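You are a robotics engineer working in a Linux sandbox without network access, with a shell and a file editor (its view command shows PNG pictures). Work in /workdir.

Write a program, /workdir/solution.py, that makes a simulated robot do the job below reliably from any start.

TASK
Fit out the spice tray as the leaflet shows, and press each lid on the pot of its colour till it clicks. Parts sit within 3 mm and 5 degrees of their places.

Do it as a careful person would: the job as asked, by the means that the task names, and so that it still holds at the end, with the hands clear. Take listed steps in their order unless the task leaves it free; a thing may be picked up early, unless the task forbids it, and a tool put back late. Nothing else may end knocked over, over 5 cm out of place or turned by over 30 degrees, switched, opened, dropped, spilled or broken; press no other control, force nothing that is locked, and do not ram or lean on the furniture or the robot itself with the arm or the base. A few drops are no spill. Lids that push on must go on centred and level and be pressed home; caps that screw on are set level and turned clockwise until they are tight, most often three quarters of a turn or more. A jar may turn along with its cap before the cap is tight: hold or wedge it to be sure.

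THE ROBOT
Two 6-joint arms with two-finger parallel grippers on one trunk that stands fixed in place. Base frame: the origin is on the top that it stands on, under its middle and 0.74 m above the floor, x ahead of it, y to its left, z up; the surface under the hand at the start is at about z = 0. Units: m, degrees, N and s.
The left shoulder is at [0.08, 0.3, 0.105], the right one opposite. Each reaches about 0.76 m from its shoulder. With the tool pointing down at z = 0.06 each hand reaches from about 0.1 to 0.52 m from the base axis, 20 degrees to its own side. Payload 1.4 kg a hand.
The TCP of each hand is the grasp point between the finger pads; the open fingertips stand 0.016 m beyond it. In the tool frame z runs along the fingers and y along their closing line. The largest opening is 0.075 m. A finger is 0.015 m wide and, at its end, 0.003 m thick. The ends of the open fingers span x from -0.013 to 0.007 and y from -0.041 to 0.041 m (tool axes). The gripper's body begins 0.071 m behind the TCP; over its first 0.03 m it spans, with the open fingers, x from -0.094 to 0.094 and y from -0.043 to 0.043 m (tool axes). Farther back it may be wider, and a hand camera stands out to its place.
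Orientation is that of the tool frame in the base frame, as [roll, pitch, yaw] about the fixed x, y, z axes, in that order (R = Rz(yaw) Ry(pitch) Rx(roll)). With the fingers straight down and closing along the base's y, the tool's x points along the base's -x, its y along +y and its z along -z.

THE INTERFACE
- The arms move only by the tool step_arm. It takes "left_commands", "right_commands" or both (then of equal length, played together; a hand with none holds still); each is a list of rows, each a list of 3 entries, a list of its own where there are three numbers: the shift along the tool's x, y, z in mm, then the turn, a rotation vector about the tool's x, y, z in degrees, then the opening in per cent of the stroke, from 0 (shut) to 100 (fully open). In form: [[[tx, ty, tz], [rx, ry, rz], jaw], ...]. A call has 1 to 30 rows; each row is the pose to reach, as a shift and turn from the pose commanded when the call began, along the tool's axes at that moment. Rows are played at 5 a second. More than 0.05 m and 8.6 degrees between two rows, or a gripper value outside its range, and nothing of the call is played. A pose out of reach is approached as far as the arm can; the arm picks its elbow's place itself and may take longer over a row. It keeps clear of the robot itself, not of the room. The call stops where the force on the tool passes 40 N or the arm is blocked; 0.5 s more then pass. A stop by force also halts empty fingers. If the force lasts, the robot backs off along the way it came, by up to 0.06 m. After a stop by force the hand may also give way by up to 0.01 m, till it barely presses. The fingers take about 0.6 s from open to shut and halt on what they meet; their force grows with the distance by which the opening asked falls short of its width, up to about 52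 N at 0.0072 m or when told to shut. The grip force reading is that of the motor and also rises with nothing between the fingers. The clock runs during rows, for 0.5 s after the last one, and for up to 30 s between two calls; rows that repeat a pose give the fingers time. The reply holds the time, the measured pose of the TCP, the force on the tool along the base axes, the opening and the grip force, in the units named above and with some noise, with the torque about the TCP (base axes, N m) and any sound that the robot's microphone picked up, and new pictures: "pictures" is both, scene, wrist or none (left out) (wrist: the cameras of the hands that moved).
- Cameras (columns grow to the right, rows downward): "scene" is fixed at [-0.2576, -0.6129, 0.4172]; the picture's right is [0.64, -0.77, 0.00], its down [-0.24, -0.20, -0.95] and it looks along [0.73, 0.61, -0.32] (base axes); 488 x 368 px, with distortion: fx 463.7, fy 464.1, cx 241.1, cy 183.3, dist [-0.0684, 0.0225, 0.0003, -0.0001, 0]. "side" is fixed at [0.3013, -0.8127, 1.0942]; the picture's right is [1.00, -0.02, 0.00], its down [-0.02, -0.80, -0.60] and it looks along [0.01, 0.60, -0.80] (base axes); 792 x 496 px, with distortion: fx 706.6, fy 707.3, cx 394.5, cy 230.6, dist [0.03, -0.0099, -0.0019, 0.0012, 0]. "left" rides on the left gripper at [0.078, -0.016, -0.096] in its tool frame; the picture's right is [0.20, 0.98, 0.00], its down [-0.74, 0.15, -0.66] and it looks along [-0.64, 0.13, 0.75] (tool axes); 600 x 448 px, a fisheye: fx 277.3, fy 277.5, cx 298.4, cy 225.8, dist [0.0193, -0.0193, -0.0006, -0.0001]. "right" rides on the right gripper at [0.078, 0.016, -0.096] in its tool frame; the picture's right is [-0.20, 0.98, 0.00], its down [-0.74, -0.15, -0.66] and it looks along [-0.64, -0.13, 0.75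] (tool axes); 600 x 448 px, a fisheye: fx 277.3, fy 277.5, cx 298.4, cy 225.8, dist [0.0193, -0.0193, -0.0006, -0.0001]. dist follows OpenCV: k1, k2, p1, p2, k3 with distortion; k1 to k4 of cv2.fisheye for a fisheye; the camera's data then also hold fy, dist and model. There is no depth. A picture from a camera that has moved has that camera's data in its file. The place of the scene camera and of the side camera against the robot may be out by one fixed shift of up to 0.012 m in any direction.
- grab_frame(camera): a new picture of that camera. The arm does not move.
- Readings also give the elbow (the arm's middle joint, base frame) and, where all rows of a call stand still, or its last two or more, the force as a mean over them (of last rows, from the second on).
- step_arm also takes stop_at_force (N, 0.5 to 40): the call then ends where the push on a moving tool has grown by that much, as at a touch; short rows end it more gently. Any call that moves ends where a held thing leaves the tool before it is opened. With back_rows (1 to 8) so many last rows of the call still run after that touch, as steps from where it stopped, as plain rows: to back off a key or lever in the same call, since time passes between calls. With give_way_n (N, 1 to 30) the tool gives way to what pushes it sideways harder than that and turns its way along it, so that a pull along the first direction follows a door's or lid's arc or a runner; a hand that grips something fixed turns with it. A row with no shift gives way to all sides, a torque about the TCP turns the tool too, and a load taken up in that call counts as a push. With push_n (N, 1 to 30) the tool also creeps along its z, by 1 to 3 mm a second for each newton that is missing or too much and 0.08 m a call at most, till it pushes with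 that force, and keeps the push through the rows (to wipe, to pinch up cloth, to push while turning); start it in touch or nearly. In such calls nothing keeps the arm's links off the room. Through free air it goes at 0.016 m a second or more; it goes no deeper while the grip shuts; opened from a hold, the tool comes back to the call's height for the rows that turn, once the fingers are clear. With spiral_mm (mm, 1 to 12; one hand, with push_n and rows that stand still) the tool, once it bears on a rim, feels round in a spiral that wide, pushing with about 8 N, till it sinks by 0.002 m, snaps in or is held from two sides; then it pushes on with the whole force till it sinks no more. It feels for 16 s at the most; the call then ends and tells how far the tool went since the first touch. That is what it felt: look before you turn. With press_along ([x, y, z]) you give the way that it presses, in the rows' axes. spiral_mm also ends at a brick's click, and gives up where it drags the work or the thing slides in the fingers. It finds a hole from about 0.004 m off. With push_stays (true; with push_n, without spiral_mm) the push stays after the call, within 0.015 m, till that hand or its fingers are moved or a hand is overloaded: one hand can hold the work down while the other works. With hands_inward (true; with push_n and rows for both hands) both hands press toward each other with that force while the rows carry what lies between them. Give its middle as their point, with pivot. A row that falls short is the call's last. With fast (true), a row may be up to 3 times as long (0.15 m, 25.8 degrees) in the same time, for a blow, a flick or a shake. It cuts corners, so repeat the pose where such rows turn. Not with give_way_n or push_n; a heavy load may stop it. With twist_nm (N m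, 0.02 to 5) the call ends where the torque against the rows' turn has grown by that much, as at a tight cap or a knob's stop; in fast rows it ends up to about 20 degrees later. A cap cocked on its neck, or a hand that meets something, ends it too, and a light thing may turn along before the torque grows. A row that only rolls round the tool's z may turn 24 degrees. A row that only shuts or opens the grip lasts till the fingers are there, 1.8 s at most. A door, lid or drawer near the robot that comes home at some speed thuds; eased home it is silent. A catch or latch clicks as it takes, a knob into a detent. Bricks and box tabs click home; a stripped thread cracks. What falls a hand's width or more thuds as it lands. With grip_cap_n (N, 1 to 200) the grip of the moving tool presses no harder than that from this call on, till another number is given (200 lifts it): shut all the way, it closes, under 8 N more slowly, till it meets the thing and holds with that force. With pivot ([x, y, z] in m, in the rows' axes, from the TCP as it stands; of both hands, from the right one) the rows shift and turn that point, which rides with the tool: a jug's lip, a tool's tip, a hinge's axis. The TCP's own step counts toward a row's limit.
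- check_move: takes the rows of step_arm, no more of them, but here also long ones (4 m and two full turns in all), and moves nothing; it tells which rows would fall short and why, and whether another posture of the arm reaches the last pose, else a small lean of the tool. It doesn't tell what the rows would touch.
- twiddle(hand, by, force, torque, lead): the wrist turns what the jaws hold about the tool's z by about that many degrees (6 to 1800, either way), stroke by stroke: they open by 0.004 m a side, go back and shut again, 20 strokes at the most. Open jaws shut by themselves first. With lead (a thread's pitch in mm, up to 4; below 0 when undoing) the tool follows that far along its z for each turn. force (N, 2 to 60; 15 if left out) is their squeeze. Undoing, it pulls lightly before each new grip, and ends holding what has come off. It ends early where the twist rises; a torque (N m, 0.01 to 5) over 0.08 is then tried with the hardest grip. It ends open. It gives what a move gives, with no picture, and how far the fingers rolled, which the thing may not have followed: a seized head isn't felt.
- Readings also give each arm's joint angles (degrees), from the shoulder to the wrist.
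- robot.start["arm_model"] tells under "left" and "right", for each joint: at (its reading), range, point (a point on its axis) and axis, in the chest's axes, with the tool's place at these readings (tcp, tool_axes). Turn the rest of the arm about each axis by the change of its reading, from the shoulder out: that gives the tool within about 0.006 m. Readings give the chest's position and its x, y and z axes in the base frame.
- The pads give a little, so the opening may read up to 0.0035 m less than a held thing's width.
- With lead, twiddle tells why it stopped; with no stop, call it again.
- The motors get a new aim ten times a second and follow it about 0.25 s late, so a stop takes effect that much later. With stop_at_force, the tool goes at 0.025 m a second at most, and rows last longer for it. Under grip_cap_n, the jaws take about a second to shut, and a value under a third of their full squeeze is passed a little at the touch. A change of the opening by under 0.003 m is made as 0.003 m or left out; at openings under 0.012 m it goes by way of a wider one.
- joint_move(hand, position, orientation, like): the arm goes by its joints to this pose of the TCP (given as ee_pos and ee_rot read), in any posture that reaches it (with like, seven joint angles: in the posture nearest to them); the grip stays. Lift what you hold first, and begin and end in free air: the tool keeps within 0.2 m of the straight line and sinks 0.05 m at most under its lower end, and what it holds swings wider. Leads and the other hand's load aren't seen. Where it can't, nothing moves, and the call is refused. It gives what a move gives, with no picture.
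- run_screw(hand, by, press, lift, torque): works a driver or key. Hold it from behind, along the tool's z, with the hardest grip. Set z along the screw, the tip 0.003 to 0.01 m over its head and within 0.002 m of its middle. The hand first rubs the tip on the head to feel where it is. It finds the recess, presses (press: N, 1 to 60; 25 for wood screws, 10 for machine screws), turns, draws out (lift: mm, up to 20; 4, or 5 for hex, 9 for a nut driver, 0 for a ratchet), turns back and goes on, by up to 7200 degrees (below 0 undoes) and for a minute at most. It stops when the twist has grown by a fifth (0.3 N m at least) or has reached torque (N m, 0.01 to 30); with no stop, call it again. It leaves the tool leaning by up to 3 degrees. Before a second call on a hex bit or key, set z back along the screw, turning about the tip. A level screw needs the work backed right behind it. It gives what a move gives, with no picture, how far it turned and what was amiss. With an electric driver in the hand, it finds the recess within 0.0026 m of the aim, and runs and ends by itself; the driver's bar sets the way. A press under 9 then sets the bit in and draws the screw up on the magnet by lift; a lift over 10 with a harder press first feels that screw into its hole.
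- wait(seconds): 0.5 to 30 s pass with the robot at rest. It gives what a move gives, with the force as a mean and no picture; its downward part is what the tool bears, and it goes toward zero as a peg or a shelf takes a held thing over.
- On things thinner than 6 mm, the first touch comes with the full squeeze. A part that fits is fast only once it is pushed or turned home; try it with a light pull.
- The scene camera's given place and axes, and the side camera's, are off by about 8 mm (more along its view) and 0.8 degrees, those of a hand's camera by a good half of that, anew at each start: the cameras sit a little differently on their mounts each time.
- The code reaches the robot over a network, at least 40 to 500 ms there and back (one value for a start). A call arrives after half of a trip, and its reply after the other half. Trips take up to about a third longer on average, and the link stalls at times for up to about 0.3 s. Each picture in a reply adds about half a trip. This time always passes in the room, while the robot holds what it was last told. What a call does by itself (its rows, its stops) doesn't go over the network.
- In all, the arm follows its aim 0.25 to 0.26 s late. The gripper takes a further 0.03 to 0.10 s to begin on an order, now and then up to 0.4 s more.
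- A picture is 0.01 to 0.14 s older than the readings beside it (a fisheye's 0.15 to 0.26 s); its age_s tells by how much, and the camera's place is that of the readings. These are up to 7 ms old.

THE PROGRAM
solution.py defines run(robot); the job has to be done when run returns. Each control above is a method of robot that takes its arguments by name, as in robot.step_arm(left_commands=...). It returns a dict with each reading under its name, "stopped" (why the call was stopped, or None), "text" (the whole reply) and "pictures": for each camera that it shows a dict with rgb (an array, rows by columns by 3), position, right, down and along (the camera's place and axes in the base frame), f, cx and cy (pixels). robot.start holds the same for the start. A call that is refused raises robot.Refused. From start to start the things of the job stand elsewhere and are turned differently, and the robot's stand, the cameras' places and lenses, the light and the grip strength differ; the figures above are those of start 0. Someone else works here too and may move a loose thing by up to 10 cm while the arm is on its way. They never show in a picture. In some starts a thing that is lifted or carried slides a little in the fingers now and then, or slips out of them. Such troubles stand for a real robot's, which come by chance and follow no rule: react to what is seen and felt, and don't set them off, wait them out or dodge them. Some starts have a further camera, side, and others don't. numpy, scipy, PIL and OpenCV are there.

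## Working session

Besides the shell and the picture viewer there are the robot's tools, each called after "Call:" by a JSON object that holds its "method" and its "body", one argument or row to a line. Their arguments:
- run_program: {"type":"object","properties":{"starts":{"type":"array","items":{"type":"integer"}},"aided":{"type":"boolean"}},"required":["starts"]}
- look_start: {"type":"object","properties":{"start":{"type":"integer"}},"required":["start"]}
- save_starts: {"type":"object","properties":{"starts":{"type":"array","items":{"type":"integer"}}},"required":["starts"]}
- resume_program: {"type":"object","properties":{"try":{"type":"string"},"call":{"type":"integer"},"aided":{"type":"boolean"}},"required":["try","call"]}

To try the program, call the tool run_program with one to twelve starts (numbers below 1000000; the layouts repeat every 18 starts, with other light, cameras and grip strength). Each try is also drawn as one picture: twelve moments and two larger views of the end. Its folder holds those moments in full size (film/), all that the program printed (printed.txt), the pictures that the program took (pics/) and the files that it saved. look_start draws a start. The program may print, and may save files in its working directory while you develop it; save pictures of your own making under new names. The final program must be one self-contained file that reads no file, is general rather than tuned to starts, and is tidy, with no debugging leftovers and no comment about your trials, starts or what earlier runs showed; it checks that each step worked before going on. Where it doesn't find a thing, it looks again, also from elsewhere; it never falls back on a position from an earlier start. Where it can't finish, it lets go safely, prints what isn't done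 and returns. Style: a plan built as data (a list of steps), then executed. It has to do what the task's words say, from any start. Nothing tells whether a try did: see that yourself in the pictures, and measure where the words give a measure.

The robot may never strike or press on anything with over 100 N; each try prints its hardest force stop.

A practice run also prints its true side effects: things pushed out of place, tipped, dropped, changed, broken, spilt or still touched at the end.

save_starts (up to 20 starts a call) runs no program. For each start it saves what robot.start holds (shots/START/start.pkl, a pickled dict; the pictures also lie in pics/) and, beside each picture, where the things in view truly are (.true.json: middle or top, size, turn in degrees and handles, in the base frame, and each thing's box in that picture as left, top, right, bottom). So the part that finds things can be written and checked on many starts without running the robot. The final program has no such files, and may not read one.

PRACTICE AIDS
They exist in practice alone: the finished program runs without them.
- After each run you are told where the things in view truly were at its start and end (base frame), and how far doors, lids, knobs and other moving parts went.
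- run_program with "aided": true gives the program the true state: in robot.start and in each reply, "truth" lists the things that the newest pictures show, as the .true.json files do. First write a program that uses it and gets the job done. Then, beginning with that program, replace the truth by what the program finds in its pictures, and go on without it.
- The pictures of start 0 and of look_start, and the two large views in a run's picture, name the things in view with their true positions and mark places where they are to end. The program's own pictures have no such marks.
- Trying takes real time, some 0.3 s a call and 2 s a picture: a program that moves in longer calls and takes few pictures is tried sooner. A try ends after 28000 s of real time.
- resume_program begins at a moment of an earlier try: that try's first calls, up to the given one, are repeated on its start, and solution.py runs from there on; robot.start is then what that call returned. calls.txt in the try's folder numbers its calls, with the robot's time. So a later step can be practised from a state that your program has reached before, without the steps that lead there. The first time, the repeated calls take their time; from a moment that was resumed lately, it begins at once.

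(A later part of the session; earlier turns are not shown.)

```bash
cd /workdir && cat src/d_search.py src/e_arm.py src/f_calibration.py
```

```text
# ---------------------------------------------------------------- searching for things

# The ways in which each kind of thing may rest: its tilt in degrees, and the height under it.
RESTS = {
    "tray": [(0, 0)],
    "long divider": [(0, BOARD_TOP), (0, BOARD_TOP), (90, 0), (90, BOARD_TOP)],
    "pot": [(0, 0), (0, BOARD_TOP), (30, 0), (30, 0), (90, 0), (90, 0), (90, BOARD_TOP), (180, 0)],
    "lid": [(0, 0), (0, BOARD_TOP), (25, 0), (45, 0), (60, 0), (60, 0), (135, 0), (135, BOARD_TOP)]}
RESTS["short divider"] = RESTS["long divider"]
# A dropped thing may also lean on something, or rest at these heights in or on the tray.
LEANING = [(55, 0), (55, BOARD_TOP)]
TRAY_LEVELS = (TRAY_FLOOR, 24 * MM, TRAY_TOP, 47 * MM)
SURE = 0.55             # the merit of a pose that needs no second look
PLAUSIBLE = 0.3
GAUDY = ("wood", "hollow", "green", "yellow", "red", "orange", "blue")
MAP_STEP = 4 * MM
MAP_POINTS = np.stack(np.meshgrid(np.arange(0.08, 0.66, MAP_STEP), np.arange(-0.58, 0.58, MAP_STEP),
                                  [0.0], indexing="ij"), -1)[:, :, 0]


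def unexplained(view, others):
    """1 where a view shows neither its arm nor one of the other things, else 0."""
    mask, chain, camera = view.masks[False].copy(), view.arm.chain, inverse(view.pose)
    upper_arm = carry(camera @ chain.link(view.joints, 2), np.linspace(*chain.points[1:3], 12))
    bodies = [centre + 45 * MM * unit(np.cross(centre, Tube.circle(1, 0.4))) for centre in upper_arm]
    bodies += [carry(camera @ other.pose, other.corners) for other in others
               if other.kind not in ("board", "box")]
    for points in bodies:
        view.cover(mask, points[unit(points)[:, 2] > 0.3])
    return mask


def chart(views, masks, material, height, unseen=0.0):
    """A map of the table: how far the views show a material at a height over each spot."""
    total = seen = 0
    for view, mask in zip(views, masks):
        points = carry(inverse(view.pose), MAP_POINTS + height * Z)
        weight = sample(mask, view.project(points)) / norm(points) ** 2
        total += weight * sample(view.likeness[material], view.project(points))
        seen += weight
    return (total + 3 * unseen) / (seen + 3)


def likely_spots(views, masks, thing):
    """The spots of the table where the views show patches of a thing's colours and size."""
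    spots, size, height = [], thing.radius / MAP_STEP, (45 if thing.dropped else 30) * MM
    for material, count in [(thing.colour, 5)] + [("wood", 3)] * (thing.kind == "pot"):
        share = chart(views, masks, material, height)
        contrast = cv2.GaussianBlur(share, (0, 0), size / 3) - cv2.GaussianBlur(share, (0, 0), size)
        for _ in range(count):
            for spot in spots + [view.arm.chain.base + 40 * MM * X for view in views]:
                contrast[norm((MAP_POINTS - spot)[..., :2]) < (45 if spot[2] else 55) * MM] = 0
            if contrast.max() > 0.01:
                spots.append(MAP_POINTS[np.unravel_index(contrast.argmax(), share.shape)] + height * Z)
    return spots


def coverage(views, masks, thing, poses, spot):
    """For each material and pose: how much of it is in view, and how much of that looks right."""
    seen, right = np.zeros((2, len(MATERIALS), len(poses)))
    for view, mask in zip(views, masks):
        local = (inverse(view.pose) @ poses).astype(np.float32)
        for material, points, normals in thing.skin:
            points = carry(local, points.astype(np.float32))
            facing = -dot(normals.astype(np.float32) @ np.swapaxes(local[:, :3, :3], 1, 2), points)
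            pixels = view.project(points)
            area = (np.maximum(facing, 0) / norm(points) ** 3 * sample(mask, pixels)
                    * norm(spot - origin(view.pose)))
            seen[MATERIALS.index(material)] += area.sum(1)
            right[MATERIALS.index(material)] += dot(area, sample(view.likeness[material], pixels))
    return seen, right


def best_rests(views, masks, thing, spot):
    """The poses near a spot that agree best with the views, by a narrowing random search."""
    def poses_of(states):
        x, y, yaw, tilt, level = states.T
        poses = shift(np.c_[x, y, 0 * x]) @ turn(Z, yaw) @ turn(X, tilt) @ shift(-thing.middle)
        return thing.rested(poses, level)

    random = np.random.default_rng(0)
    rests = np.array(RESTS[thing.kind])
    if thing.dropped:
        rests = np.r_[rests, LEANING, np.stack(grid(np.unique(rests[:, 0]), TRAY_LEVELS), -1)]
    rests = rests * [DEG, 1]
    count, reach = 100, 0.3 * thing.radius
    spread = np.array([reach, reach, 0.5, 12 * DEG, 2 * MM]) * np.ones((len(rests), 1, 5))
    spread[abs(np.sin(2 * rests[:, 0])) < 0.01, :, 3] = 0
    states = np.concatenate([random.normal(spot[:2], reach, (len(rests), count, 2)),
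                             random.uniform(-np.pi, np.pi, (len(rests), count, 1)),
                             rests[:, None].repeat(count, 1)], -1)
    for narrowing in (0.6, 0.4, 0.25, 0.15, 0.1, 0.06, 0.04, 0):
        seen, right = coverage(views, masks, thing, poses_of(states.reshape(-1, 5)), spot)
        scores = (right - 0.4 * seen).sum(0).reshape(states.shape[:2])
        scores /= 0.6 * seen.sum(0).max() + 1e-9
        leading = np.argsort(-scores.max(1))[:max(3, round(narrowing * 12))]
        leading = leading[scores.max(1)[leading] >= scores.max() - narrowing / 2 - 0.08]
        best = np.argsort(-scores[leading], 1)[:, :5, None]
        states, spread = np.take_along_axis(states[leading], best, 1), spread[leading]
        states = np.concatenate([states, random.normal(states.repeat(14, 1), narrowing * spread)], 1)
    poses = poses_of(states[:, 0])[scores[leading].max(1) > 0.05]
    if not thing.round:     # only its notches tell which way round a divider lies
        poses = np.r_[poses, poses[tilt_of(poses) > 45 * DEG] @ turn(Y, np.pi, thing.middle)]
    return poses


def likelihood(thing, pose, others):
    """1 if a thing rests on the table or a board where it was last seen; less for a stranger pose."""
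    corners = carry(pose, thing.corners)
    level = corners * [1, 1, 0] + BOARD_TOP / 2 * Z
    outside = np.min([FAR + 0 * level[:, 0]] + [other.distance(carry(inverse(other.pose), level))
                                                for other in others if other.kind == "board"], 0)
    sunk = np.min(corners[:, 2] - BOARD_TOP * (outside < -6 * MM)) < -10 * MM
    borne = thing.dropped and any(norm(other.centre - origin(pose)) < other.radius + thing.radius
                                  for other in others if other.kind == "tray")
    afloat = np.min(corners[:, 2] - BOARD_TOP * (outside < 6 * MM)) > 10 * MM and not borne
    upset = tilt_of(pose) > 120 * DEG and not thing.dropped
    astray = corners[:, 0].min() < 0.1      # among the robot's feet
    moved = 0 if thing.pose is None else norm(origin(pose - thing.pose))
    return (0.65 if sunk or afloat or astray else 1) * (0.75 if upset else 1) / (1 + moved / 0.6)


def merit_of(views, masks, thing, pose, others):
    """How well a pose bears up, from 0 to about 1: by its edges, colours and surroundings."""
    centre = origin(pose @ shift(thing.middle))
    seen, right = (sums[:, 0] for sums in coverage(views, masks, thing, pose[None], centre))
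    paint, least = MATERIALS.index(thing.colour), 0.1 * thing.radius ** 2
    colours = right.sum() / (seen.sum() + 5 * least) * right[paint] / (seen[paint] + 5 * least)
    supports, weights, spills = [], [], []
    for view, mask in zip(views, masks):
        middle = origin(inverse(view.pose) @ shift(centre))
        ring = unit(np.cross(middle, Tube.circle(1, 0.2))) * thing.radius
        weights.append(sample(mask, view.project(middle + 0.6 * ring)).mean() / norm(middle) + 1e-9)
        around = view.project(middle + 1.3 * ring)
        spills.append(np.mean(sample(view.likeness[thing.colour], around) * sample(mask, around)))
        supports.append(fit([view], thing, pose, (2, 2, 2, 1, 1, 1), others, (3, 2))[1])
    edges = np.average(np.array(supports) * (1 - np.array(spills)) ** 2, 0, weights)
    return np.sqrt(colours) * edges * likelihood(thing, pose, others)


def polish(pose, merit, views, masks, thing, others):
    """Try other tilts of a round thing whose pose is in doubt; return the best pose and its merit."""
    random = np.random.default_rng(0)
    for attempt in range(24 * thing.round):
        if not 0.15 < merit < SURE:
            break
        centre = shift(origin(pose @ shift(thing.middle)))
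        step = random.normal(0, [2.5 * MM, 2.5 * MM, MM, 14 * DEG, 14 * DEG, 0])
        trial, _ = fit([views[attempt % len(views)]], thing,
                       centre @ from_step(step) @ inverse(centre) @ pose,
                       (3, 3, 1, 10, 10, 3), others, (3, 3, 3, 2))
        rival = trial, merit_of(views, masks, thing, trial, others)
        pose, merit = max((pose, merit), rival, key=score_of)
    return pose, merit


def search(views, thing, others, spots=None):
    """Find a thing in views, anywhere or near given spots: its likeliest pose and its merit."""
    masks = [unexplained(view, [other for other in others if not (thing.dropped and other.placed)])
             for view in views]
    best = None, 0.0, [], []
    for spot in spots or likely_spots(views, masks, thing):
        ring = spot + thing.radius / 2 * Tube.circle(1, 1)
        worth = np.array([sample(mask, view.project(carry(inverse(view.pose), ring))).mean()
                          / norm(spot - origin(view.pose)) for view, mask in zip(views, masks)])
        chosen = [i for i in np.argsort(-worth) if worth[i] > max(1, 0.4 * worth.max())
                  and views[i].arm is views[worth.argmax()].arm][:3]
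        close, clear = [views[i] for i in chosen], [masks[i] for i in chosen]
        for pose in best_rests(close, clear, thing, spot) if chosen else ():
            tilting = 6 if abs(np.sin(2 * tilt_of(pose))) > 0.1 or thing.dropped else 1
            pose, _ = fit(close, thing, pose, (3, 3, 2, tilting, tilting, 3), others, (4, 3, 3))
            merit = merit_of(close, clear, thing, pose, others)
            best = max(best, (pose, merit, close, clear), key=score_of)
        if best[1] > SURE:
            break
    return polish(*best, thing, others)


def find_fixture(views, fixture, poses, inner, outer):
    """Find a fixture by its border: the views show it at the inner points (mm), and not at the outer.

    Returns it in a list, which is empty if none of the poses is borne out.
    """
    contrast = 0
    for view in views:
        pixels = view.project(carry(inverse(view.pose) @ poses, np.r_[inner, outer] * MM))
        seen = np.minimum(*np.split(sample(view.masks[False], pixels), 2, 1))
        contrast += dot(seen, np.subtract(*np.split(sample(view.likeness[fixture.colour], pixels), 2, 1)))
    fixture.pose = poses[contrast.argmax()]
    LOG(fixture.name, origin(fixture.pose) / MM, contrast.max() / len(inner))
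    return [fixture] if contrast.max() > 0.8 * len(inner) else []


def find_leaflet(views):
    x, y, yaw = grid(np.arange(0.42, 0.68, 0.005), np.arange(-0.25, 0.25, 0.01), [-4, 0, 4])
    poses = shift(np.c_[x, y, 0 * x]) @ turn(Z, (90 + yaw) * DEG) @ turn(X, 30 * DEG)
    borders = [along(np.array([(-side, 0, 90), (-side, 0, foot), (side, 0, foot), (side, 0, 90)]), 12)
               for side, foot in ((201, 7), (219, -7))]
    return find_fixture(views, make_leaflet(), poses, *borders)


def find_box(views):
    x, y = grid(np.arange(0.25, 0.52, 0.004), np.arange(-0.64, -0.38, 0.004))
    borders = [along(np.array([(inward, -100, 0), (inward, -inward, 0), (200, -inward, 0)]), 12)
               for inward in (4, -4)]
    return find_fixture(views, make_box(), shift(np.c_[x, y, 0 * x]), *borders)


def find_board(views, depth, others):
    """The board of the given depth (mm) on the side of the arm that took the views."""
    board = make_board(depth)
    gaudy = [np.max([view.likeness[m] for m in GAUDY], 0) / np.float32(255) for view in views]
    masks = [unexplained(view, others) * (1 - share) for view, share in zip(views, gaudy)]
    evidence = chart(views, masks, "board", BOARD_TOP, 0.6) - 0.6
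    span = np.arange(-50, 51) * MAP_STEP
    patch = np.stack(grid(span, span, [BOARD_TOP / 2]), -1)
    options = []
    for yaw in np.arange(-21, 22, 3) * DEG:
        gaps = board.distance(carry(turn(Z, -yaw), patch)).reshape(len(span), -1)
        kernel = 2.0 * (gaps < 0) - (gaps < 16 * MM)
        score = cv2.filter2D(evidence, -1, kernel, borderType=cv2.BORDER_REPLICATE)
        score[MAP_POINTS[..., 1] * views[0].arm.outward < 0] = -np.inf
        spot = MAP_POINTS[np.unravel_index(score.argmax(), score.shape)]
        options.append((shift(spot) @ turn(Z, yaw), score.max()))
    pose, _ = max(options, key=score_of)
    board.pose, _ = fit(views, board, pose, (4, 4, 1, 0.3, 0.3, 2), others, (8, 5, 4))
    return board


# ---------------------------------------------------------------- the hand

STROKE = 75 * MM
GREY_PATCH = np.s_[425:445, 270:330]

# The outline of each finger of the left hand as its camera sees it, in mm: from the outer
# root over the tip to the inner root, with y counted outward from the pad.
FINGER_OUTLINES = np.array([
    [(7.35, 24.07, -60.41), (7.6, 23.94, -55.18), (7.66, 7.04, -14.6), (5.21, 2.93, 16.05),
     (4.83, 0.05, 16.0), (-10.44, -0.22, 10.68), (-55.9, 2.58, -42.1)],
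    [(4.32, 24.41, -66.62), (8.08, 20.67, -50.45), (8.15, 5.38, -14.4), (5.17, 2.95, 16.02),
     (4.71, 0.08, 15.94), (-7.07, -0.3, 14.74), (-48.18, 1.82, -32.06)]]) * MM


def at_fingers(points, width):
    """Points of one finger, or of each, put on both fingers of an opened hand."""
    return (points + Y * width / 2) * np.array([[[1, -1, 1]], [[1, 1, 1]]])


def hand_screens(width, held):
    """Groups of points in the tool's frame that span what the hand hides from its camera."""
    front = np.array([(7, 0, -60), (8, 25, -60), (8, 24, -54), (8, 7, -15), (7, 0, -15)]) * MM
    tip = np.array([(8, 0, -15), (8, 7, -15), (5, 3, 16), (5, 0, 16), (8, 0, -15)]) * MM
    flare = np.array([(5, 0, 16), (-7, 0, 16), (-56, 0, -40), (-90, 0, -50), (-90, 38, -50),
                      (7, 0, -60), (7, 0, -15)]) * MM
    body = np.array([(8, -56, -58), (8, 56, -58), (8, 56, -130), (8, -56, -130), (8, -56, -58),
                     (-95, -62, -55), (-95, 62, -55)]) * MM
    parts = (front, tip) if held else (front, tip, flare)
    return [along(body)] + [points for part in parts for points in at_fingers(along(part), width)]


def hand_points(side, width):
    """Points on the outside of the hand, in the tool's frame."""
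    ridges = [[(5, 0, 16), (7, 0, -15), (7, 0, -58)], [(5, 3, 16), (8, 7, -15), (8, 24, -55)],
              [(5, 0, 16), (-6, 0, 16), (-20, 0, -2), (-40, 0, -21), (-90, 0, -45)],
              [(5, 3, 16), (-6, 3, 16), (-20, 8, -2), (-40, 18, -21), (-90, 40, -45)]]
    fingers = np.concatenate([along(np.array(ridge) * MM, 4) for ridge in ridges])
    body = np.stack(grid((-95, -44, 8), np.linspace(-62, 62, 5), (-60,)), -1)
    camera = np.array([(x, y + (16 if side == "right" else -16), z) for y in (-16, 0, 16)
                       for x, z in ((66, -100), (87, -88), (103, -110))])
    wrist = np.concatenate([36 * Tube.circle(1, 1) + (-44, 0, z) for z in (-120, -190)])
    return np.concatenate([*at_fingers(np.unique(fingers, axis=0), width),
                           body * MM, camera * MM, wrist * MM])


# ---------------------------------------------------------------- the arms

TOUCH = 3.0             # N: the least force that is not mere friction in the joints
SHOULDER_RADIUS = 68 * MM
ROW_SHIFT = 35 * MM
ROW_TURN = 7.5 * DEG
STIFFNESS = np.array([75, 75, 75, 10, 10, 10])      # of the joints, in N m a radian


def paced(route, pace):
    """Evenly spaced poses along a route, one for each row of a move."""
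    steps = np.array([to_step(step) for step in inverse(route[:-1]) @ route[1:]])
    lengths = np.maximum(norm(steps[:, :3]) / ROW_SHIFT, norm(steps[:, 3:]) / ROW_TURN)
    rows = np.r_[0, np.cumsum(lengths)] / pace
    marks = np.linspace(0, rows[-1], int(rows[-1]) + 2)[1:]
    return [blend(route[int(i)], route[min(int(i) + 1, len(steps))], i % 1)
            for i in np.interp(marks, rows, np.arange(len(route)))]


class Arm:
    """One arm.  Its poses are true ones: readings corrected by the offsets of its joints."""

    def __init__(self, robot, side):
        self.robot, self.side, self.reply = robot, side, robot.start
        self.chain = Chain(robot.start, side)
        self.outward = np.sign(self.chain.base[1])
        self.offsets = np.zeros(6)
        self.opening = STROKE
        self.aim, self.fell_short = self.read_pose, False
        self.load, self.grip, self.span = None, None, 0.0     # a held part, its pose and its width
        picture = robot.start["pictures"][side]
        axes = np.array([picture[name] for name in ("right", "down", "along")]).T
        self.mount = inverse(self.read_pose) @ frame(axes, picture["position"])
        grey = picture["rgb"][GREY_PATCH].mean((0, 1))
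        self.balance = 80 / np.median(picture["rgb"][:200, 100:500].max(2)) * grey.mean() / grey

    def read(self, name):
        return np.array(self.reply[f"{self.side}_{name}"])

    @property
    def read_pose(self):
        axes = Rotation.from_euler("xyz", self.read("ee_rot"), degrees=True).as_matrix()
        return frame(axes, self.read("ee_pos"))

    @property
    def joints(self):
        return self.chain.solve(self.read_pose)

    @property
    def pose(self):
        return self.chain.forward(self.joints + self.offsets)

    @property
    def target(self):
        """The pose to which the tool is drawn."""
        return self.chain.forward(self.chain.solve(self.aim) + self.offsets)

    @property
    def width(self):
        return float(self.read("gripper_width"))

    @property
    def bearing(self):
        """The force with which the hand bears down on something."""
        return self.read("contact_force")[2]

    def holds(self):
        """Whether the fingers stand as far apart as the held part is wide."""
        return self.width > 1.5 * MM and -4 * MM < self.width - self.span < 2.5 * MM

    def margin(self, poses):
        """How far the joints are from their ends at these poses; below 0 out of reach.

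        Each mm that is left between the hand's camera and the shoulder counts as a degree.
        """
        joints = self.chain.solve(poses)
        shoulder = origin(self.chain.link(joints, 1) @ shift(self.chain.points[1]))
        room = norm(origin(poses @ self.mount) - shoulder) - SHOULDER_RADIUS
        return np.minimum(self.chain.margin(joints - self.offsets), room * DEG / MM)

    def stance(self, bearing, radius, height, lean, roll=0):
        """A pose round the arm's base, pointing down and outward; angles in degrees."""
        return (shift(self.chain.base) @ turn(Z, self.outward * bearing * DEG)
                @ shift([radius, 0, height]) @ turn(Y, -lean * DEG)
                @ turn(Z, self.outward * roll * DEG) @ FINGERS_DOWN)

    def gazes(self, spot, leans, roll, distance):
        """For each lean, the pose from which the camera looks at a spot over the fingers."""
        bearing = heading(spot - self.chain.base) * self.outward / DEG
        poses = np.array([self.stance(bearing, 0, 0, lean, roll) for lean in leans])
        sight = origin(poses @ self.mount @ shift(distance * unit(np.array([0, -0.33, 1]))))
        return shift(spot - sight) @ poses

    def loaded(self, pose, force, point):
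        """The pose to draw the tool to, so that it stays at a pose and pushes at a point."""
        joints = self.chain.solve(pose)
        nudges = self.chain.forward(joints + 1e-4 * np.eye(6)) @ inverse(self.chain.forward(joints))
        levers = (carry(nudges, point[None])[:, 0] - point) / 1e-4
        limits = self.chain.range.T + self.offsets + [[DEG], [-DEG]]
        return self.chain.forward(np.clip(joints + levers @ force / STIFFNESS, *limits))

    def commands(self, poses, gain):
        """The rows that lead the tool through the poses, and the aim that they end with.

        The gain is the share of the present miss that is made up for.  It is 0 while the hand
        bears on something: the soft arm then presses as a spring that is drawn to the poses.
        """
        aims = self.chain.forward(self.chain.solve(np.array(poses)) - self.offsets)
        jaw = float(np.clip(100 * self.opening / STROKE, 0, 100))
        steps = [to_step(pose) for pose in inverse(blend(self.aim, self.read_pose, gain)) @ aims]
        rows = [[(step[:3] / MM).tolist(), (step[3:] / DEG).tolist(), jaw] for step in steps]
        return {f"{self.side}_commands": rows}, aims[-1]

    def can_reach(self, pose):
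        """Whether the robot can hold the tool at a pose and keep clear of itself."""
        return "no clear posture" not in self.robot.check_move(**self.commands([pose], 0)[0])["text"]

    def play(self, poses, opening=None, gain=1.0, **options):
        """Make one call that leads the tool through the poses."""
        if opening is not None:
            self.opening = opening
        commands, aim = self.commands(poses, gain)
        self.reply = self.robot.step_arm(**commands, **options)
        self.fell_short = ("out of reach" in self.reply["text"]
                           and distance_between(aim, self.read_pose) > 7 * MM)
        self.aim = self.read_pose if self.reply["stopped"] or self.fell_short else aim

    def follow(self, route, opening=None, look=False, gain=1.0, pace=1.0):
        """Follow a close-set row of poses; with look, return the view from the last."""
        poses = paced(route, pace)
        while len(poses) > 28:
            self.play(poses[:26], opening, gain)
            self.expect_free_way()
            rest = paced(np.array([self.target, *poses[26:]]), pace)
            if len(rest) > len(poses) - 5:
                raise Setback(f"the {self.side} arm is in its own way")
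            poses, gain = rest, 0
        options = {"pictures": "wrist"} if look else {}
        self.play(poses + poses[-1:] * (2 if look else 1), opening, gain, **options)
        self.expect_free_way()
        return View(self, self.reply["pictures"][self.side]) if look else None

    def expect_free_way(self):
        if self.reply["stopped"]:
            raise Setback(f"the {self.side} arm was stopped: {self.reply['stopped']}")

    def go(self, *poses, opening=None, look=False, gain=1.0, pace=1.0):
        """Move straight from pose to pose."""
        route = np.array([blend(self.target, self.pose, gain), *poses])
        return self.follow(route, opening, look, gain, pace)

    def look(self):
        return self.go(self.target, look=True, gain=0)

    def glance(self):
        """The view from an arm at rest, with no move that would disturb the other."""
        return View(self, self.robot.grab_frame(camera=self.side)["pictures"][self.side])

    def settle(self, pose, tolerance, point, gain=1.0):
        """Move to a pose, and nudge on against friction till a point of the tool is near its place."""
        self.go(pose, gain=gain, pace=0.3)
        for _ in range(7):
            miss = norm(origin((self.pose - pose) @ shift(point)) * [1, 1, 0.5])
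            if miss < tolerance or self.fell_short or self.bearing > TOUCH:
                break
            self.play([pose], gain=0.6)
            self.expect_free_way()

    def ease(self):
        """Take back the push of a hand that bears on something."""
        self.go(self.pose, gain=0, pace=0.5)
        for _ in range(3):
            if self.bearing > TOUCH:
                relief = self.loaded(self.target, (self.bearing - 1) * Z, origin(self.pose))
                self.go(relief, gain=0, pace=0.5)
                self.aim = self.read_pose

    def squeeze(self, opening):
        self.play([self.target] * 2, opening, gain=0)

    def outline(self, poses, width):
        """Points on the hand and on the motor of the wrist, for each pose of the tool."""
        rim = rotate(turn(self.chain.axes[4], np.arange(6) * np.pi / 3), 34 * MM * self.chain.axes[1])
        motor = self.chain.wrist + 105 * MM * self.chain.axes[4] + rim
        return np.concatenate([carry(poses, hand_points(self.side, width)),
                               carry(self.chain.link(self.chain.solve(poses), 4), motor)], -2)



# ---------------------------------------------------------------- calibration

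def calibrate_camera(arm, picture):
    """Find where the camera truly sits on the hand, from the open fingers in its picture."""
    view = View(arm, picture)
    outlines = FINGER_OUTLINES if arm.outward > 0 else FINGER_OUTLINES[::-1]
    points, tangents = [], []
    for sign, corners in zip((1, -1), at_fingers(outlines, view.width)):
        for a, b, count in zip(corners, corners[1:], (6, 18, 12, 2, 5, 22)):
            points += list(np.linspace(a, b, count + 2)[1:-1])
            tangents += [sign * unit(b - a)] * count
    points, tangents = np.array(points), np.array(tangents)

    grey = np.median(view.image[GREY_PATCH])
    bright = view.image.mean(2)
    dull = np.exp(-(np.ptp(view.image, axis=2) / (3 + 0.1 * bright)) ** 2)
    dark = (dull * np.clip(3 - bright / grey, 0, 1)).astype(np.float32)
    _, across = pixel_normals(view, inverse(arm.mount), points, tangents)
    shifts = np.stack(grid(*[np.arange(-17.5, 17.6, 1.25) * MM] * 3), -1)
    pixels = view.project(carry(inverse(arm.mount) @ shift(shifts), points))
    scores = (sample(dark, pixels - 2.5 * across) - sample(dark, pixels + 2.5 * across)).mean(1)
    tool, support = fit_edges([view], lambda *_: (points, tangents, None),
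                              view.tool @ shift(shifts[scores.argmax()]), view.pose,
                              [5 * MM] * 3 + [0.4 * DEG] * 3, (3, 3, 2, 2, 1.5, 1.5))
    if support > 0.4:
        arm.mount = inverse(tool) @ view.pose
    return support > 0.4


def calibrate_joints(arms, sightings):
    """Find the joints' offsets from sightings of the level tray; return its pose and the misfit.

    A sighting is a view and the tray's pose in the frame of its camera.
    """
    def tray_pose(values):
        return shift([*values[:2], 0]) @ turn(Z, values[2])

    def misfit(values):
        for arm, offsets in zip(arms, values[3:].reshape(-1, 6)):
            arm.offsets = offsets
        errors = np.array([to_step(inverse(tray_pose(values)) @ view.pose @ seen)
                           for view, seen in sightings]) / np.repeat([0.8 * MM, 0.3 * DEG], 3)
        return np.r_[errors.ravel() / (1 + errors.ravel() ** 2 / 9) ** 0.25, values[3:] / (1.5 * DEG)]

    first = sightings[0][0].pose @ sightings[0][1]
    guess = np.r_[origin(first)[:2], heading(first[:3, 0]), np.zeros(6 * len(arms))]
    values = least_squares(misfit, guess).x
    LOG("calibration", np.sqrt(np.mean(misfit(values) ** 2)), abs(misfit(values)).max(), values[3:] / DEG)
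    return tray_pose(values), np.mean(misfit(values) ** 2)
```

```bash
cd /workdir && cat src/g_planning.py src/h_bench.py
```

```text
# ---------------------------------------------------------------- planning grasps and ways

PINCH = np.array([-1, 0, 10]) * MM      # the point between the pads that is put on a thing
FINGERTIP = np.array([0, 0, 16]) * MM
HOVER = 35 * MM
SAFE_HEIGHT = 80 * MM
BARRED = 200                            # the cost of a grasp that is out of the question
SLANT = 22 * MM                         # how much lower a divider's far end goes in than its near end

# The ways to hold each kind of thing: the width between the pads and the point that they pinch
# (mm), the hand's roll about the thing's x and its largest tilt about y (degrees), and a cost.
# The first ones suit the work in the tray; a lying divider is taken by its edges.
EDGE_HOLDS = [(28, (40, 8, 14), -90, 5, 2), (28, (40, -8, 14), 90, 5, 3),
              (28, (-40, 8, 14), -90, 5, 3), (28, (-40, -8, 14), 90, 5, 3)]
HOLDS = {
    "pot": [(44, (0, 0, 36.5), 0, 20, 0), (44, (0, 0, 38.5), 0, 50, 0.5), (44, (0, 0, 30), 0, 180, 2)],
    "lid": [(14, (0, 0, 17.5), 0, 20, 0), (14, (0, 0, 19.5), 0, 40, 0.5), (44, (0, 0, 7), 0, 180, 6)],
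    "long divider": [(4, (-12, 0, 20), 0, 40, 0), *EDGE_HOLDS],
    "short divider": [(4, (-24, 0, 21), 0, 40, 0), *EDGE_HOLDS]}

# The tilts (degrees) at which each kind of thing may be let go, and their costs.
RELEASES = {"pot": [(0, 0), (12, 1), (24, 4), (90, 25)],
            "lid": [(0, 0), (15, 0.7), (30, 2.5), (45, 6), (60, 12)],
            "long divider": [(0, 0), (90, 25)], "short divider": [(0, 0), (90, 25)]}


@dataclass
class Grasp:
    arm: Arm
    width: float            # of the thing between the pads
    hold: np.ndarray        # the tool's pose in the thing's frame
    pose: np.ndarray        # the thing's pose, turned so that the hold lies as planned
    opening: float          # of the fingers on their way to the thing
    cost: float


def gaps_to(things, points):
    """The least distance of each set of points from the things, up to 30 mm."""
    gaps = np.full(points.shape[:-1], 30 * MM)
    for thing in things:
        near = norm(points - thing.centre) < thing.radius + 30 * MM
        if near.any():
            local = carry(inverse(thing.pose), points[near])
            if thing.kind == "tray":
                distance = np.min([solid.distance(local) for solid in thing.solids], 0)
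            else:
                distance = thing.distance(local)
            gaps[near] = np.minimum(gaps[near], distance)
    return np.minimum(gaps, points[..., 2]).min(-1)


def excess(value, limit, scale):
    return (np.maximum(value - limit, 0) / scale) ** 2


def reach_cost(arm, poses, way):
    """The cost of poses and of backing off from them by a shift; infinite out of reach."""
    margin = np.minimum(arm.margin(poses), arm.margin(shift(way) @ poses))
    cost = (excess(-margin, -12 * DEG, 6 * DEG) + (arm.chain.solve(poses)[..., 5] / 2) ** 2
            + (tilt_of(poses @ FINGERS_DOWN) / (45 * DEG)) ** 2)
    leeway = 2 * DEG if arm.load else 0
    return np.where((margin > 3 * DEG - leeway) & (tilt_of(poses @ FINGERS_DOWN) < 62 * DEG + leeway),
                    cost, np.inf)


def room_cost(arm, poses, way, width, close, others, leeway):
    """The cost of crowding other things at poses and on the way back from them.

    The hand is meant to come close to some things; it only must not touch those.
    """
    points = arm.outline(poses, width)
    points = np.concatenate([points + share * way[..., None, :] for share in (0, 0.4, 1)], -2)
    gaps, narrows = gaps_to(others, points), gaps_to(close, points)
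    cloths = 0              # they lie a hand's width beyond the boards
    for board in (thing for thing in others if thing.kind == "board"):
        outside = points[..., 1] * np.sign(board.centre[1]) - abs(board.centre[1]) - 0.245
        cloths += 10 * np.any((outside > 0) & (points[..., 2] < 0.06), -1)
    feet = norm((abs(points) - abs(arm.chain.base))[..., :2]) + np.maximum(points[..., 2] - 0.11, 0)
    cost = (excess(-gaps, -14 * MM, 6 * MM) + excess(-narrows, -2.5 * MM, 1.5 * MM)
            + excess(-feet.min(-1), -95 * MM, 12 * MM) + cloths)
    least = 0 if arm.load else 2 * MM
    return np.where((gaps > least - leeway) & (narrows > least - MM), cost, np.inf)


def best_poses(arm, poses, way, width, close, others, cost=0, leeway=0):
    """For each row of a table of tool poses: the cost of its best pose, and which that is."""
    way = way + 0 * origin(poses)
    cost = cost + reach_cost(arm, poses, way)
    total, rows = np.full(cost.shape, np.inf), np.arange(len(cost))[:, None]
    for batch in np.array_split(np.argsort(cost, 1), max(1, cost.shape[1] // 8), 1):
        due = np.zeros(cost.shape, bool)
        due[rows, batch] = cost[rows, batch] < total.min(1, keepdims=True)
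        if due.any():
            total[due] = cost[due] + room_cost(arm, poses[due], way[due], width, close, others, leeway)
    return total.min(1), total.argmin(1)


def spins(thing, count):
    """The turns about its own axis that leave a thing as it is."""
    count = count if thing.round else 2
    return turn(Z, np.arange(count) * 2 * np.pi / count)


def nearest_spin(thing, pose, like):
    """Of the poses that look like the given one, the one turned most like another."""
    options = pose @ spins(thing, 720)
    return options[np.argmax(options[:, :3, 0] @ like[:3, 0] + options[:, :3, 1] @ like[:3, 1])]


def release_width(width):
    """How far the fingers open to let go of a thing of a width."""
    return max(width + 5 * MM, 16 * MM)


def best_puts(arm, thing, holds, width, goals, close, others):
    """For each hold: the cost of setting a thing down at the best of the goals, and that goal."""
    poses, costs = goals
    if not thing.round:
        slanted = poses @ shift(HOVER * Z) @ turn(Y, SLANT / thing.radius / 2)
        costs = costs + reach_cost(arm, slanted @ holds[:, None], 0 * Z)
    cost, choice = best_poses(arm, poses @ holds[:, None], HOVER * Z, release_width(width),
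                              close, others, costs)
    return cost, poses[choice]


def doubt_cost(arm, thing, poses, others):
    """The cost of poses from which a thing is hidden, or from which it was tried in vain."""
    sights = origin(poses @ arm.mount)[..., None, :] - thing.centre
    unseen = gaps_to(others, thing.centre + sights * np.linspace(0.15, 0.9, 12)[:, None]) < 3 * MM
    repeats = sum(cost * (distance_between(poses, tried) < 12 * MM) for tried, cost in thing.tried)
    return np.where(unseen, np.inf, repeats)


def holds_at(point, roll, tilts):
    """The tool's poses in a thing's frame for one way of holding it, at each of the tilts."""
    return shift(np.array(point) * MM) @ turn(X, roll * DEG) @ turn(Y, tilts) @ FINGERS_DOWN @ shift(-PINCH)


def best_grasp(arms, thing, goals, close, others, direct, leeway=0):
    """The best way to take a thing so that it can be set down at one of the goals, or None.

    A direct grasp is one that suits the work in the tray.  With leeway, the fingers open
    less, and may brush what is near.
    """
    options, turned = [], thing.pose @ spins(thing, 36)
    for arm in arms:
        for width, point, roll, limit, cost in HOLDS[thing.kind][:1 + thing.round if direct else None]:
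            tilts = np.arange(-limit, limit + 1, 10 if thing.round else 5) * DEG
            holds = holds_at(point, roll, tilts)
            poses, opening = turned @ holds[:, None], (width + 16) * MM - leeway
            costs, spin = best_poses(arm, poses, -HOVER * poses[..., :3, 2], opening, [thing],
                                     close + others, doubt_cost(arm, thing, poses, close + others), leeway)
            costs += cost + direct * (tilts / (25 * DEG)) ** 2
            able = np.isfinite(costs)
            if able.any():
                costs[able] += best_puts(arm, thing, holds[able], width * MM, goals, close, others)[0]
                best = costs.argmin()
                options.append(Grasp(arm, width * MM, holds[best], turned[spin[best]], opening,
                                     costs[best]))
    return min((grasp for grasp in options if grasp.cost < np.inf), key=lambda grasp: grasp.cost,
               default=None)


def best_handover(giver, taker):
    """The grasp by which one hand takes by its faces the divider that the other holds by its edges."""
    part, held = giver.load, inverse(giver.grip)
    width, point, *_ = HOLDS[part.kind][0]
    holds = turn(Z, np.pi * (held[0, 3] < 0)) @ holds_at(point, 0, np.array([-20, -10, 0]) * DEG)
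    x, y, yaw, slant, roll = grid((0.18, 0.24, 0.3), (-0.06, 0, 0.06), range(0, 360, 15), (-15, 0, 15),
                                  (-55, -45, -35, 35, 45, 55))
    poses = (shift(np.c_[x, y, 0 * x + 0.14])
             @ turn(Z, yaw * DEG) @ turn(Y, slant * DEG) @ turn(X, roll * DEG))
    costs = sum(reach_cost(arm, tools, -2 * HOVER * tools[..., :3, 2])
                for arm, tools in ((giver, poses @ held), (taker, poses @ holds[:, None])))
    hold, pose = np.unravel_index((costs + [[0], [1], [2]]).argmin(), costs.shape)
    return Grasp(taker, width * MM, holds[hold], poses[pose], 22 * MM, costs[hold, pose])


def best_shove(arm, thing, others):
    """The cost, the tool's first pose and the shift with which shut fingers push a thing into the open."""
    spokes, length = Tube.circle(1, 0.13), thing.radius + 50 * MM
    rings = thing.centre + 0.8 * thing.radius * spokes
    crowding = sum(excess(-gaps_to(others, rings + share * length * spokes[:, None]), -10 * MM, 5 * MM)
                   for share in np.linspace(0.2, 1, 5))
    freest = np.argsort(crowding)[:12]
    tips = thing.centre - (thing.radius + 12 * MM) * spokes[freest] - 3 * MM * Z
    ways = length * spokes[freest]
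    yaw, pitch, roll = grid(range(0, 360, 30), (-20, 0, 20), (-15, 0, 15))
    poses = (shift(tips)[:, None] @ turn(Z, yaw * DEG) @ turn(Y, pitch * DEG) @ turn(X, roll * DEG)
             @ FINGERS_DOWN @ shift(-FINGERTIP))
    costs = crowding[freest, None] + room_cost(arm, poses, ways[:, None], 0, [], others, 0)
    costs, choice = best_poses(arm, poses, HOVER * Z, 0, [thing], others,
                               costs + reach_cost(arm, poses, ways[:, None]))
    best = costs.argmin()
    return costs[best], poses[best, choice[best]], ways[best]


def resting_goals(arms, thing, others):
    """Poses in which a thing may be set aside on a free, flat spot, and their costs.

    Spots that both arms reach well come first.  A thing that cannot be stood up in one go
    is laid down so that the next grasp can do it.
    """
    boards = [other for other in others if other.kind == "board"]
    spots = np.stack(grid(np.arange(0.16, 0.42, 0.015), np.arange(-0.42, 0.42, 0.015), [0.0]), -1)
    patches = spots[:, None] + thing.radius * 1.2 * np.r_[Tube.circle(1, 0.4), [0 * Z]]
    on_board = np.array([gaps_to(boards, patch[:, None] + 10 * MM * Z) < 0 for patch in patches])
    levels = BOARD_TOP * on_board.all(1)
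    room = gaps_to([other for other in others if other.kind != "board"],
                   patches + (levels[:, None, None] + 25 * MM) * Z)
    radii = np.array([norm(spots - arm.chain.base) for arm in arms])
    costs = (excess(radii.max(0), 0.3, 0.15) + excess(-radii.min(0), -0.25, 0.05)
             + excess(-room, -25 * MM, 10 * MM))
    costs[(on_board.any(1) != on_board.all(1)) | (room < 4 * MM)] = np.inf
    poses, prices = [], []
    for _ in range(4):
        best = costs.argmin()
        for tilt, price in RELEASES[thing.kind]:
            for sign in {1, 1 - 2 * (tilt > 0)}:
                turns = turn(Z, np.arange(18) * 20 * DEG) @ turn(Y if thing.round else X, sign * tilt * DEG)
                options = thing.rested(shift(spots[best]) @ turns @ shift(-thing.middle), levels[best])
                homeward = unit(arms[radii[:, best].argmin()].chain.base - spots[best])
                poses.append(options)
                prices.append(costs[best] + price + (tilt >= 90) * 8 * (1 - options[:, :3, 2] @ homeward))
        costs[norm(spots - spots[best]) < 0.07] = np.inf
    return np.concatenate(poses), np.concatenate(prices)


def route_to(arm, pose, opening, others):
    """A way to a pose on which the shoulder lifts the hand and its load over everything."""
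    joints = np.linspace(arm.joints + arm.offsets, arm.chain.solve(pose), 21)
    if norm(origin(pose) - origin(arm.pose)) < 20 * MM and np.ptp(joints, axis=0).max() < 15 * DEG:
        return np.array([arm.pose, pose])
    lifts = np.arange(0, 42, 3) * DEG
    raised = joints[:, None] - lifts[:, None] * np.eye(6)[1]
    poses = arm.chain.forward(raised)
    points = arm.outline(poses, max(opening, arm.width))
    if arm.load:
        points = np.concatenate([points, carry(poses @ arm.grip, arm.load.corners)], -2)
    slack = np.minimum(gaps_to(others, points) - 15 * MM, points[..., 2].min(-1) - SAFE_HEIGHT)
    slack[arm.chain.margin(raised - arm.offsets) < np.minimum(
        arm.chain.margin(joints - arm.offsets), 2 * DEG)[:, None] - 1e-6] = -1
    needed = lifts[np.minimum(slack, 0).argmax(1)]
    smooth = np.max(needed - 1.5 * DEG * abs(np.arange(21) - np.arange(21)[:, None]), 1)
    joints = np.r_[joints[:1], joints - smooth[:, None] * np.eye(6)[1], joints[-1:]]
    return arm.chain.forward(joints)


# ---------------------------------------------------------------- knowing where things are

# Stances of an arm (bearing, radius, height, lean, roll): out of the way, and to look round.
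PARKING = (25, 0.22, 0.2, 20)
OUTLOOKS = ((25, 0.22, 0.17, 10, -95), (-5, 0.17, 0.17, 8), (0, 0.29, 0.2, 15),
            (-45, 0.25, 0.19, 12))
# Ways to look at a spot from three sides (lean, roll, share of a distance).
GAZES = ((15, 60, 1), (35, 0, 0.9), (15, -60, 1))
WATCHING = (0.24, 0.28, 0.33, 0.38, 0.43)       # distances from which one hand may watch the other
TRAY_SEEN = 0.47        # the share of the tray's edges that a view has to bear out
WIDE_SPANS = (30, 20, 10, 6, 4, 3, 2, 2)
# Ways in which a held part may have slid (along the tool's x and z, in mm) and turned (degrees).
SLIPS = ((0, 0, 0), (0, 6, 0), (0, 0, 12), (0, 0, -12), (7, 3, 0), (-7, 3, 0), (0, 3, 25), (0, 3, -25))


class Bench:
    """The arms, and what is known of the things before them."""

    def __init__(self, robot, parts):
        self.robot, self.tray, self.parts = robot, make_tray(), parts
        self.arms = [Arm(robot, side) for side in ("left", "right")]
        self.witness = None     # an arm that watches the other at work
        self.fixtures = [make_post(0 * Z, 600)]
        for arm in self.arms:
            self.fixtures += [make_post(arm.chain.base, 140), make_plate(arm.chain.base)]

    def known(self, *excepted):
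        return [thing for thing in self.fixtures + [self.tray] + self.parts
                if thing.pose is not None and thing not in excepted]

    def contents(self, *excepted):
        """The tray and the parts in it."""
        return [thing for thing in self.known(*excepted) if thing.placed]

    def nearest_arm(self, spot):
        """The arm nearest to a spot, of those that hold nothing."""
        return min(self.arms, key=lambda arm: (arm.load is not None, norm(spot - arm.chain.base)))

    def fellow(self, arm):
        return next(other for other in self.arms if other is not arm)

    def park(self, arm):
        pose = arm.stance(*PARKING)
        if distance_between(arm.pose, pose) > 40 * MM:
            arm.follow(route_to(arm, pose, arm.opening, self.known(arm.load)))

    def travel(self, arm, pose, opening=None):
        """Bring an arm to a pose over the top of everything, with the other one parked; return the view."""
        self.witness = None
        self.park(self.fellow(arm))
        return arm.follow(route_to(arm, pose, opening or 0, self.known(arm.load)), opening, look=True)

    def choose_grasp(self, part, *task, limit=BARRED):
        """The best grasp that costs less than a limit and that the robot can reach, or None."""
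        self.witness = None
        for _ in range(15):
            grasp = best_grasp(self.arms, part, *task)
            if not grasp or grasp.cost >= limit:
                break
            self.park(self.fellow(grasp.arm))
            tool = grasp.pose @ grasp.hold
            if all(grasp.arm.can_reach(tool @ shift(depth * Z)) for depth in (3 * MM, -HOVER)):
                return grasp
            LOG("veto", grasp.arm.side, grasp.cost)
            part.tried.append((tool, BARRED))
        return None

    def look_round(self, arm):
        return [self.travel(arm, arm.stance(*outlook), 0) for outlook in OUTLOOKS]

    def clear_for(self, arm, poses):
        """At which poses a hand, with its fingers shut, is well clear of everything."""
        points = arm.outline(poses, 0)
        return ((gaps_to(self.known(arm.load), points) > 20 * MM) & (arm.margin(poses) > 4 * DEG)
                & (points[..., 2].min(-1) > SAFE_HEIGHT))

    def look_at(self, arm, spot, distance, gazes=GAZES):
        """Look at a spot from several sides, from a distance or as near to it as there is room."""
        views, leans = [], np.arange(-30, 60, 3)
        for lean, roll, share in gazes:
            for extra in (0, 0.04, 0.08):
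                poses = arm.gazes(spot, leans, roll, share * distance + extra)
                usable = self.clear_for(arm, poses)
                if usable.any():
                    views.append(self.travel(arm, poses[usable][abs(leans - lean)[usable].argmin()], 0))
                    break
        return views

    def post_witness(self, worker, pose):
        """Bring the worker's fellow, if there is room, to where it sees the face of a divider at a pose.

        A hand's own camera sees a divider that it holds end-on, and cannot tell its height and slant.
        """
        arm = self.fellow(worker)
        spot = origin(pose) + 35 * MM * Z
        poses = np.concatenate([arm.gazes(spot, np.arange(0, 60, 4), roll, distance)
                                for roll, distance in zip(*grid(range(-60, 61, 20), WATCHING))])
        poses = poses[self.clear_for(arm, poses)]
        sights = origin(poses @ arm.mount) - spot
        busy = worker.outline(worker.pose, worker.width)
        for option in poses[np.argsort(-abs(sights @ pose[:3, 1]) / norm(sights) ** 2)]:
            if norm(arm.outline(option, 0)[:, None] - busy).min() > 70 * MM:
                arm.follow(route_to(arm, option, 0, self.known()), 0)
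                self.witness = arm
                break

    def testimony(self):
        """The witness's view, shifted so that it shows the tray just where that is known to be."""
        if not self.witness:
            raise Setback("there is no place from which to watch")
        view = self.witness.glance()
        pose, support = self.fit_tray(view, self.tray.pose)
        note("witness", self.tray, view, pose, support)
        if support < TRAY_SEEN:
            raise Setback("the tray is not clearly seen")
        view.correction = self.tray.pose @ inverse(pose)
        return view

    def tour(self, arm):
        """Look round and then at the tray; return the views and where the tray seems to be."""
        views = self.look_round(arm)
        guess, merit = search(views[-1:], self.tray, self.fixtures)
        if merit < PLAUSIBLE:
            guess, merit = search(views, self.tray, self.fixtures)
        if guess is None:
            raise Setback("the tray is not in sight")
        guess = nearest_spin(self.tray, guess, turn(Z, -45 * DEG))
        return views + self.look_at(arm, origin(guess) + TRAY_TOP / 2 * Z, 0.255), guess

    def sight_tray(self, views, guess):
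        """The sightings of the tray in the last views of a tour."""
        fits = [(view, *fit([view], self.tray, guess, (15, 15, 10, 3, 3, 3), (), WIDE_SPANS))
                for view in views[-4:]]
        sightings = [(view, inverse(view.pose) @ pose) for view, pose, support in fits if support > 0.5]
        if len(sightings) < 2:
            raise Setback("the tray is not clearly seen")
        return sightings

    def survey(self):
        """Calibrate the cameras and the arms, and find everything."""
        for arm in self.arms:
            arm.offsets = np.zeros(6)
            calibrate_camera(arm, self.robot.start["pictures"][arm.side])
        tours, guesses = zip(*map(self.tour, self.arms[::-1]))
        for _ in range(3):
            pose, misfit = calibrate_joints(self.arms, sum(map(self.sight_tray, tours, guesses), []))
            guesses = pose, pose
        if misfit > 3:
            raise Setback("the sightings of the tray do not agree")
        again, support = self.fit_tray(self.travel(self.arms[1], tours[0][-1].tool), pose)
        LOG("again", distance_between(again, pose) / MM, support)
        if support < TRAY_SEEN or distance_between(again, pose) > 8 * MM:
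            raise Setback("the tray has been moved meanwhile")
        self.tray.pose, self.tray.merit = pose, SURE
        self.fixtures += find_leaflet(tours[0] + tours[1]) + find_box(tours[0])
        self.fixtures += [find_board(views, depth, self.known()) for views, depth in zip(tours, (200, 280))]
        self.take_stock(tours[0] + tours[1])

    def take_stock(self, views):
        """Find anew all parts that are not yet in their places, the clearest ones first."""
        loose = [part for part in self.parts if not part.placed]
        for part in loose:
            part.pose, part.merit = None, part.round - (part.colour == "black") / 2
        for bar in (SURE, 0):
            for part in sorted(loose, key=lambda part: -part.merit):
                if part.pose is None:
                    pose, part.merit = search(views, part, self.known(part))
                    part.pose = pose if part.merit > bar else None
                    note("stock", part, views[0], part.pose, part.merit)

    def find(self, part):
        """Look for a part round where it was last seen, and failing that everywhere."""
        for attempt in range(3):
            views, pose, merit = [], None, 0
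            if part.pose is not None:
                spot = part.centre * [1, 1, 0] + 25 * MM * Z
                views = self.look_at(self.nearest_arm(spot), spot, 0.15 + part.radius)
            if views:
                pose, merit = search(views, part, self.known(part))
                note("find", part, views[0], pose, merit)
            if merit > (PLAUSIBLE if part.round else 1.5 * PLAUSIBLE):
                part.pose, part.merit = pose, max(merit, SURE)
                if norm(part.centre - spot) < (0.15 if merit > SURE else 0.05):
                    return
            elif merit > PLAUSIBLE / 2 and norm(origin(pose) - spot) > 0.04 and not attempt:
                part.pose = pose
            else:
                self.take_stock(views + [view for arm in self.arms for view in self.look_round(arm)])
                if part.merit > SURE:
                    return
        raise Setback(f"the {part.name} is not in sight")

    def find_tray(self):
        """Look for the tray round where it was last seen."""
        arm, centre = self.nearest_arm(self.tray.centre), self.tray.centre
        views = self.look_at(arm, centre, 0.3)
        if not any(self.confirm_tray(view) for view in views):
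            spots = list(origin(scattered(shift(centre), 0.07)))
            pose, _ = search(views, self.tray, self.fixtures, spots)
            note("find", self.tray, None, pose, _)
            guesses = [] if pose is None else [nearest_spin(self.tray, pose, self.tray.pose)]
            if not any(self.confirm_tray(view, guess) for guess in guesses for view in views):
                raise Setback("the tray is not in sight")

    def confirm(self, part, view):
        """Refine a resting part's pose in a close view; tell whether it is still there."""
        if part.placed:
            return self.confirm_tray(view) and self.confirm_placed(part, view)
        others, masks = self.known(part), [view.masks[False]]
        tilting = 1 if abs(np.sin(2 * tilt_of(part.pose))) < 0.15 else 5
        pose, support = refit([view], part, scattered(part.pose, 4 * MM),
                              (5, 5, 2, tilting, tilting, 4), others)
        merit = merit_of([view], masks, part, pose, others)
        if merit < 1.5 * PLAUSIBLE and support < 0.7:
            pose, merit = polish(pose, merit, [view], masks, part, others)
        note("confirm", part, view, pose, support, merit)
        there = merit > PLAUSIBLE or support > 0.52
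        part.pose, part.merit = (pose, SURE) if there else (part.pose, 0)
        return there

    def fit_tray(self, view, guess):
        level = shift(origin(guess) * [1, 1, 0]) @ turn(Z, heading(guess[:3, 0]))
        guesses = np.r_[scattered(level, 4 * MM), scattered(level, 12 * MM)[1:]]
        return refit([view], self.tray, guesses, (5, 5, 2, 0.6, 0.6, 2), self.known(self.tray))

    def confirm_tray(self, view, guess=None):
        """Refine the tray's pose, and with it those of the parts in it."""
        if view.arm.load:
            view.arm.load.pose = view.tool @ view.arm.grip
        pose, self.tray.merit = self.fit_tray(view, self.tray.pose if guess is None else guess)
        note("tray", self.tray, view, pose, self.tray.merit)
        if self.tray.merit >= TRAY_SEEN:
            motion = pose @ inverse(self.tray.pose)
            for thing in self.contents(view.arm.load):
                thing.pose = motion @ thing.pose
        return self.tray.merit >= TRAY_SEEN

    def confirm_placed(self, part, view):
        """Refine where a round part stands in the tray, at the height that it has there."""
        pose, support = refit([view], part, scattered(part.pose, 2 * MM), (2, 2, 0.1, 0.1, 0.1, 0.1),
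                              self.known(part), self.tray.pose)
        note("placed", part, view, pose, support)
        there = support > 0.33 and norm(origin(pose - part.pose)) < 8 * MM
        part.pose = pose if there else part.pose
        return there

    def confirm_load(self, view, *more):
        """See how the held part lies between the pads; it counts as moved only on clear evidence."""
        arm, part, views = view.arm, view.arm.load, [view, *more]
        if not arm.holds():
            return False
        pose, others = view.tool @ between_pads(part, arm.grip), self.contents(part)
        support = fit(views, part, pose, [0.01] * 6, others, (2,))[1]
        if support < 0.9:
            guesses = [view.tool @ shift([x * MM, 0, z * MM]) @ turn(Y, pitch * DEG, PINCH)
                       @ inverse(view.tool) @ pose for x, z, pitch in SLIPS]
            moved, backing = refit(views, part, guesses, (3, 0.15, 3, 0.1, 5, 0.1), others, view.tool)
            leap = norm(carry(moved, part.corners) - carry(pose, part.corners)).max()
            if backing > support + (0.02 if more else 0.05 + leap / (60 * MM)):
                pose, support = moved, backing
        note("load", part, view, pose, support)
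        if support > 0.3:
            arm.grip, part.pose = inverse(view.tool) @ pose, pose
        return support > 0.3


def between_pads(part, held):
    """A part's pose in the tool's frame, centred and squared as the flat pads hold it."""
    axis = held[:3, 2 if part.round else abs(held[1, :3]).argmax()]
    squared = unit(axis * ([1, 0, 1] if part.round else Y))
    hinge = unit(np.cross(axis, squared))
    axes = turn(hinge, angle_about(hinge, axis, squared))[:3, :3] @ held[:3, :3]
    return frame(axes, origin(held @ shift(part.middle)) * [1, 0, 1]) @ shift(-part.middle)


def note(*details):
    pass
```

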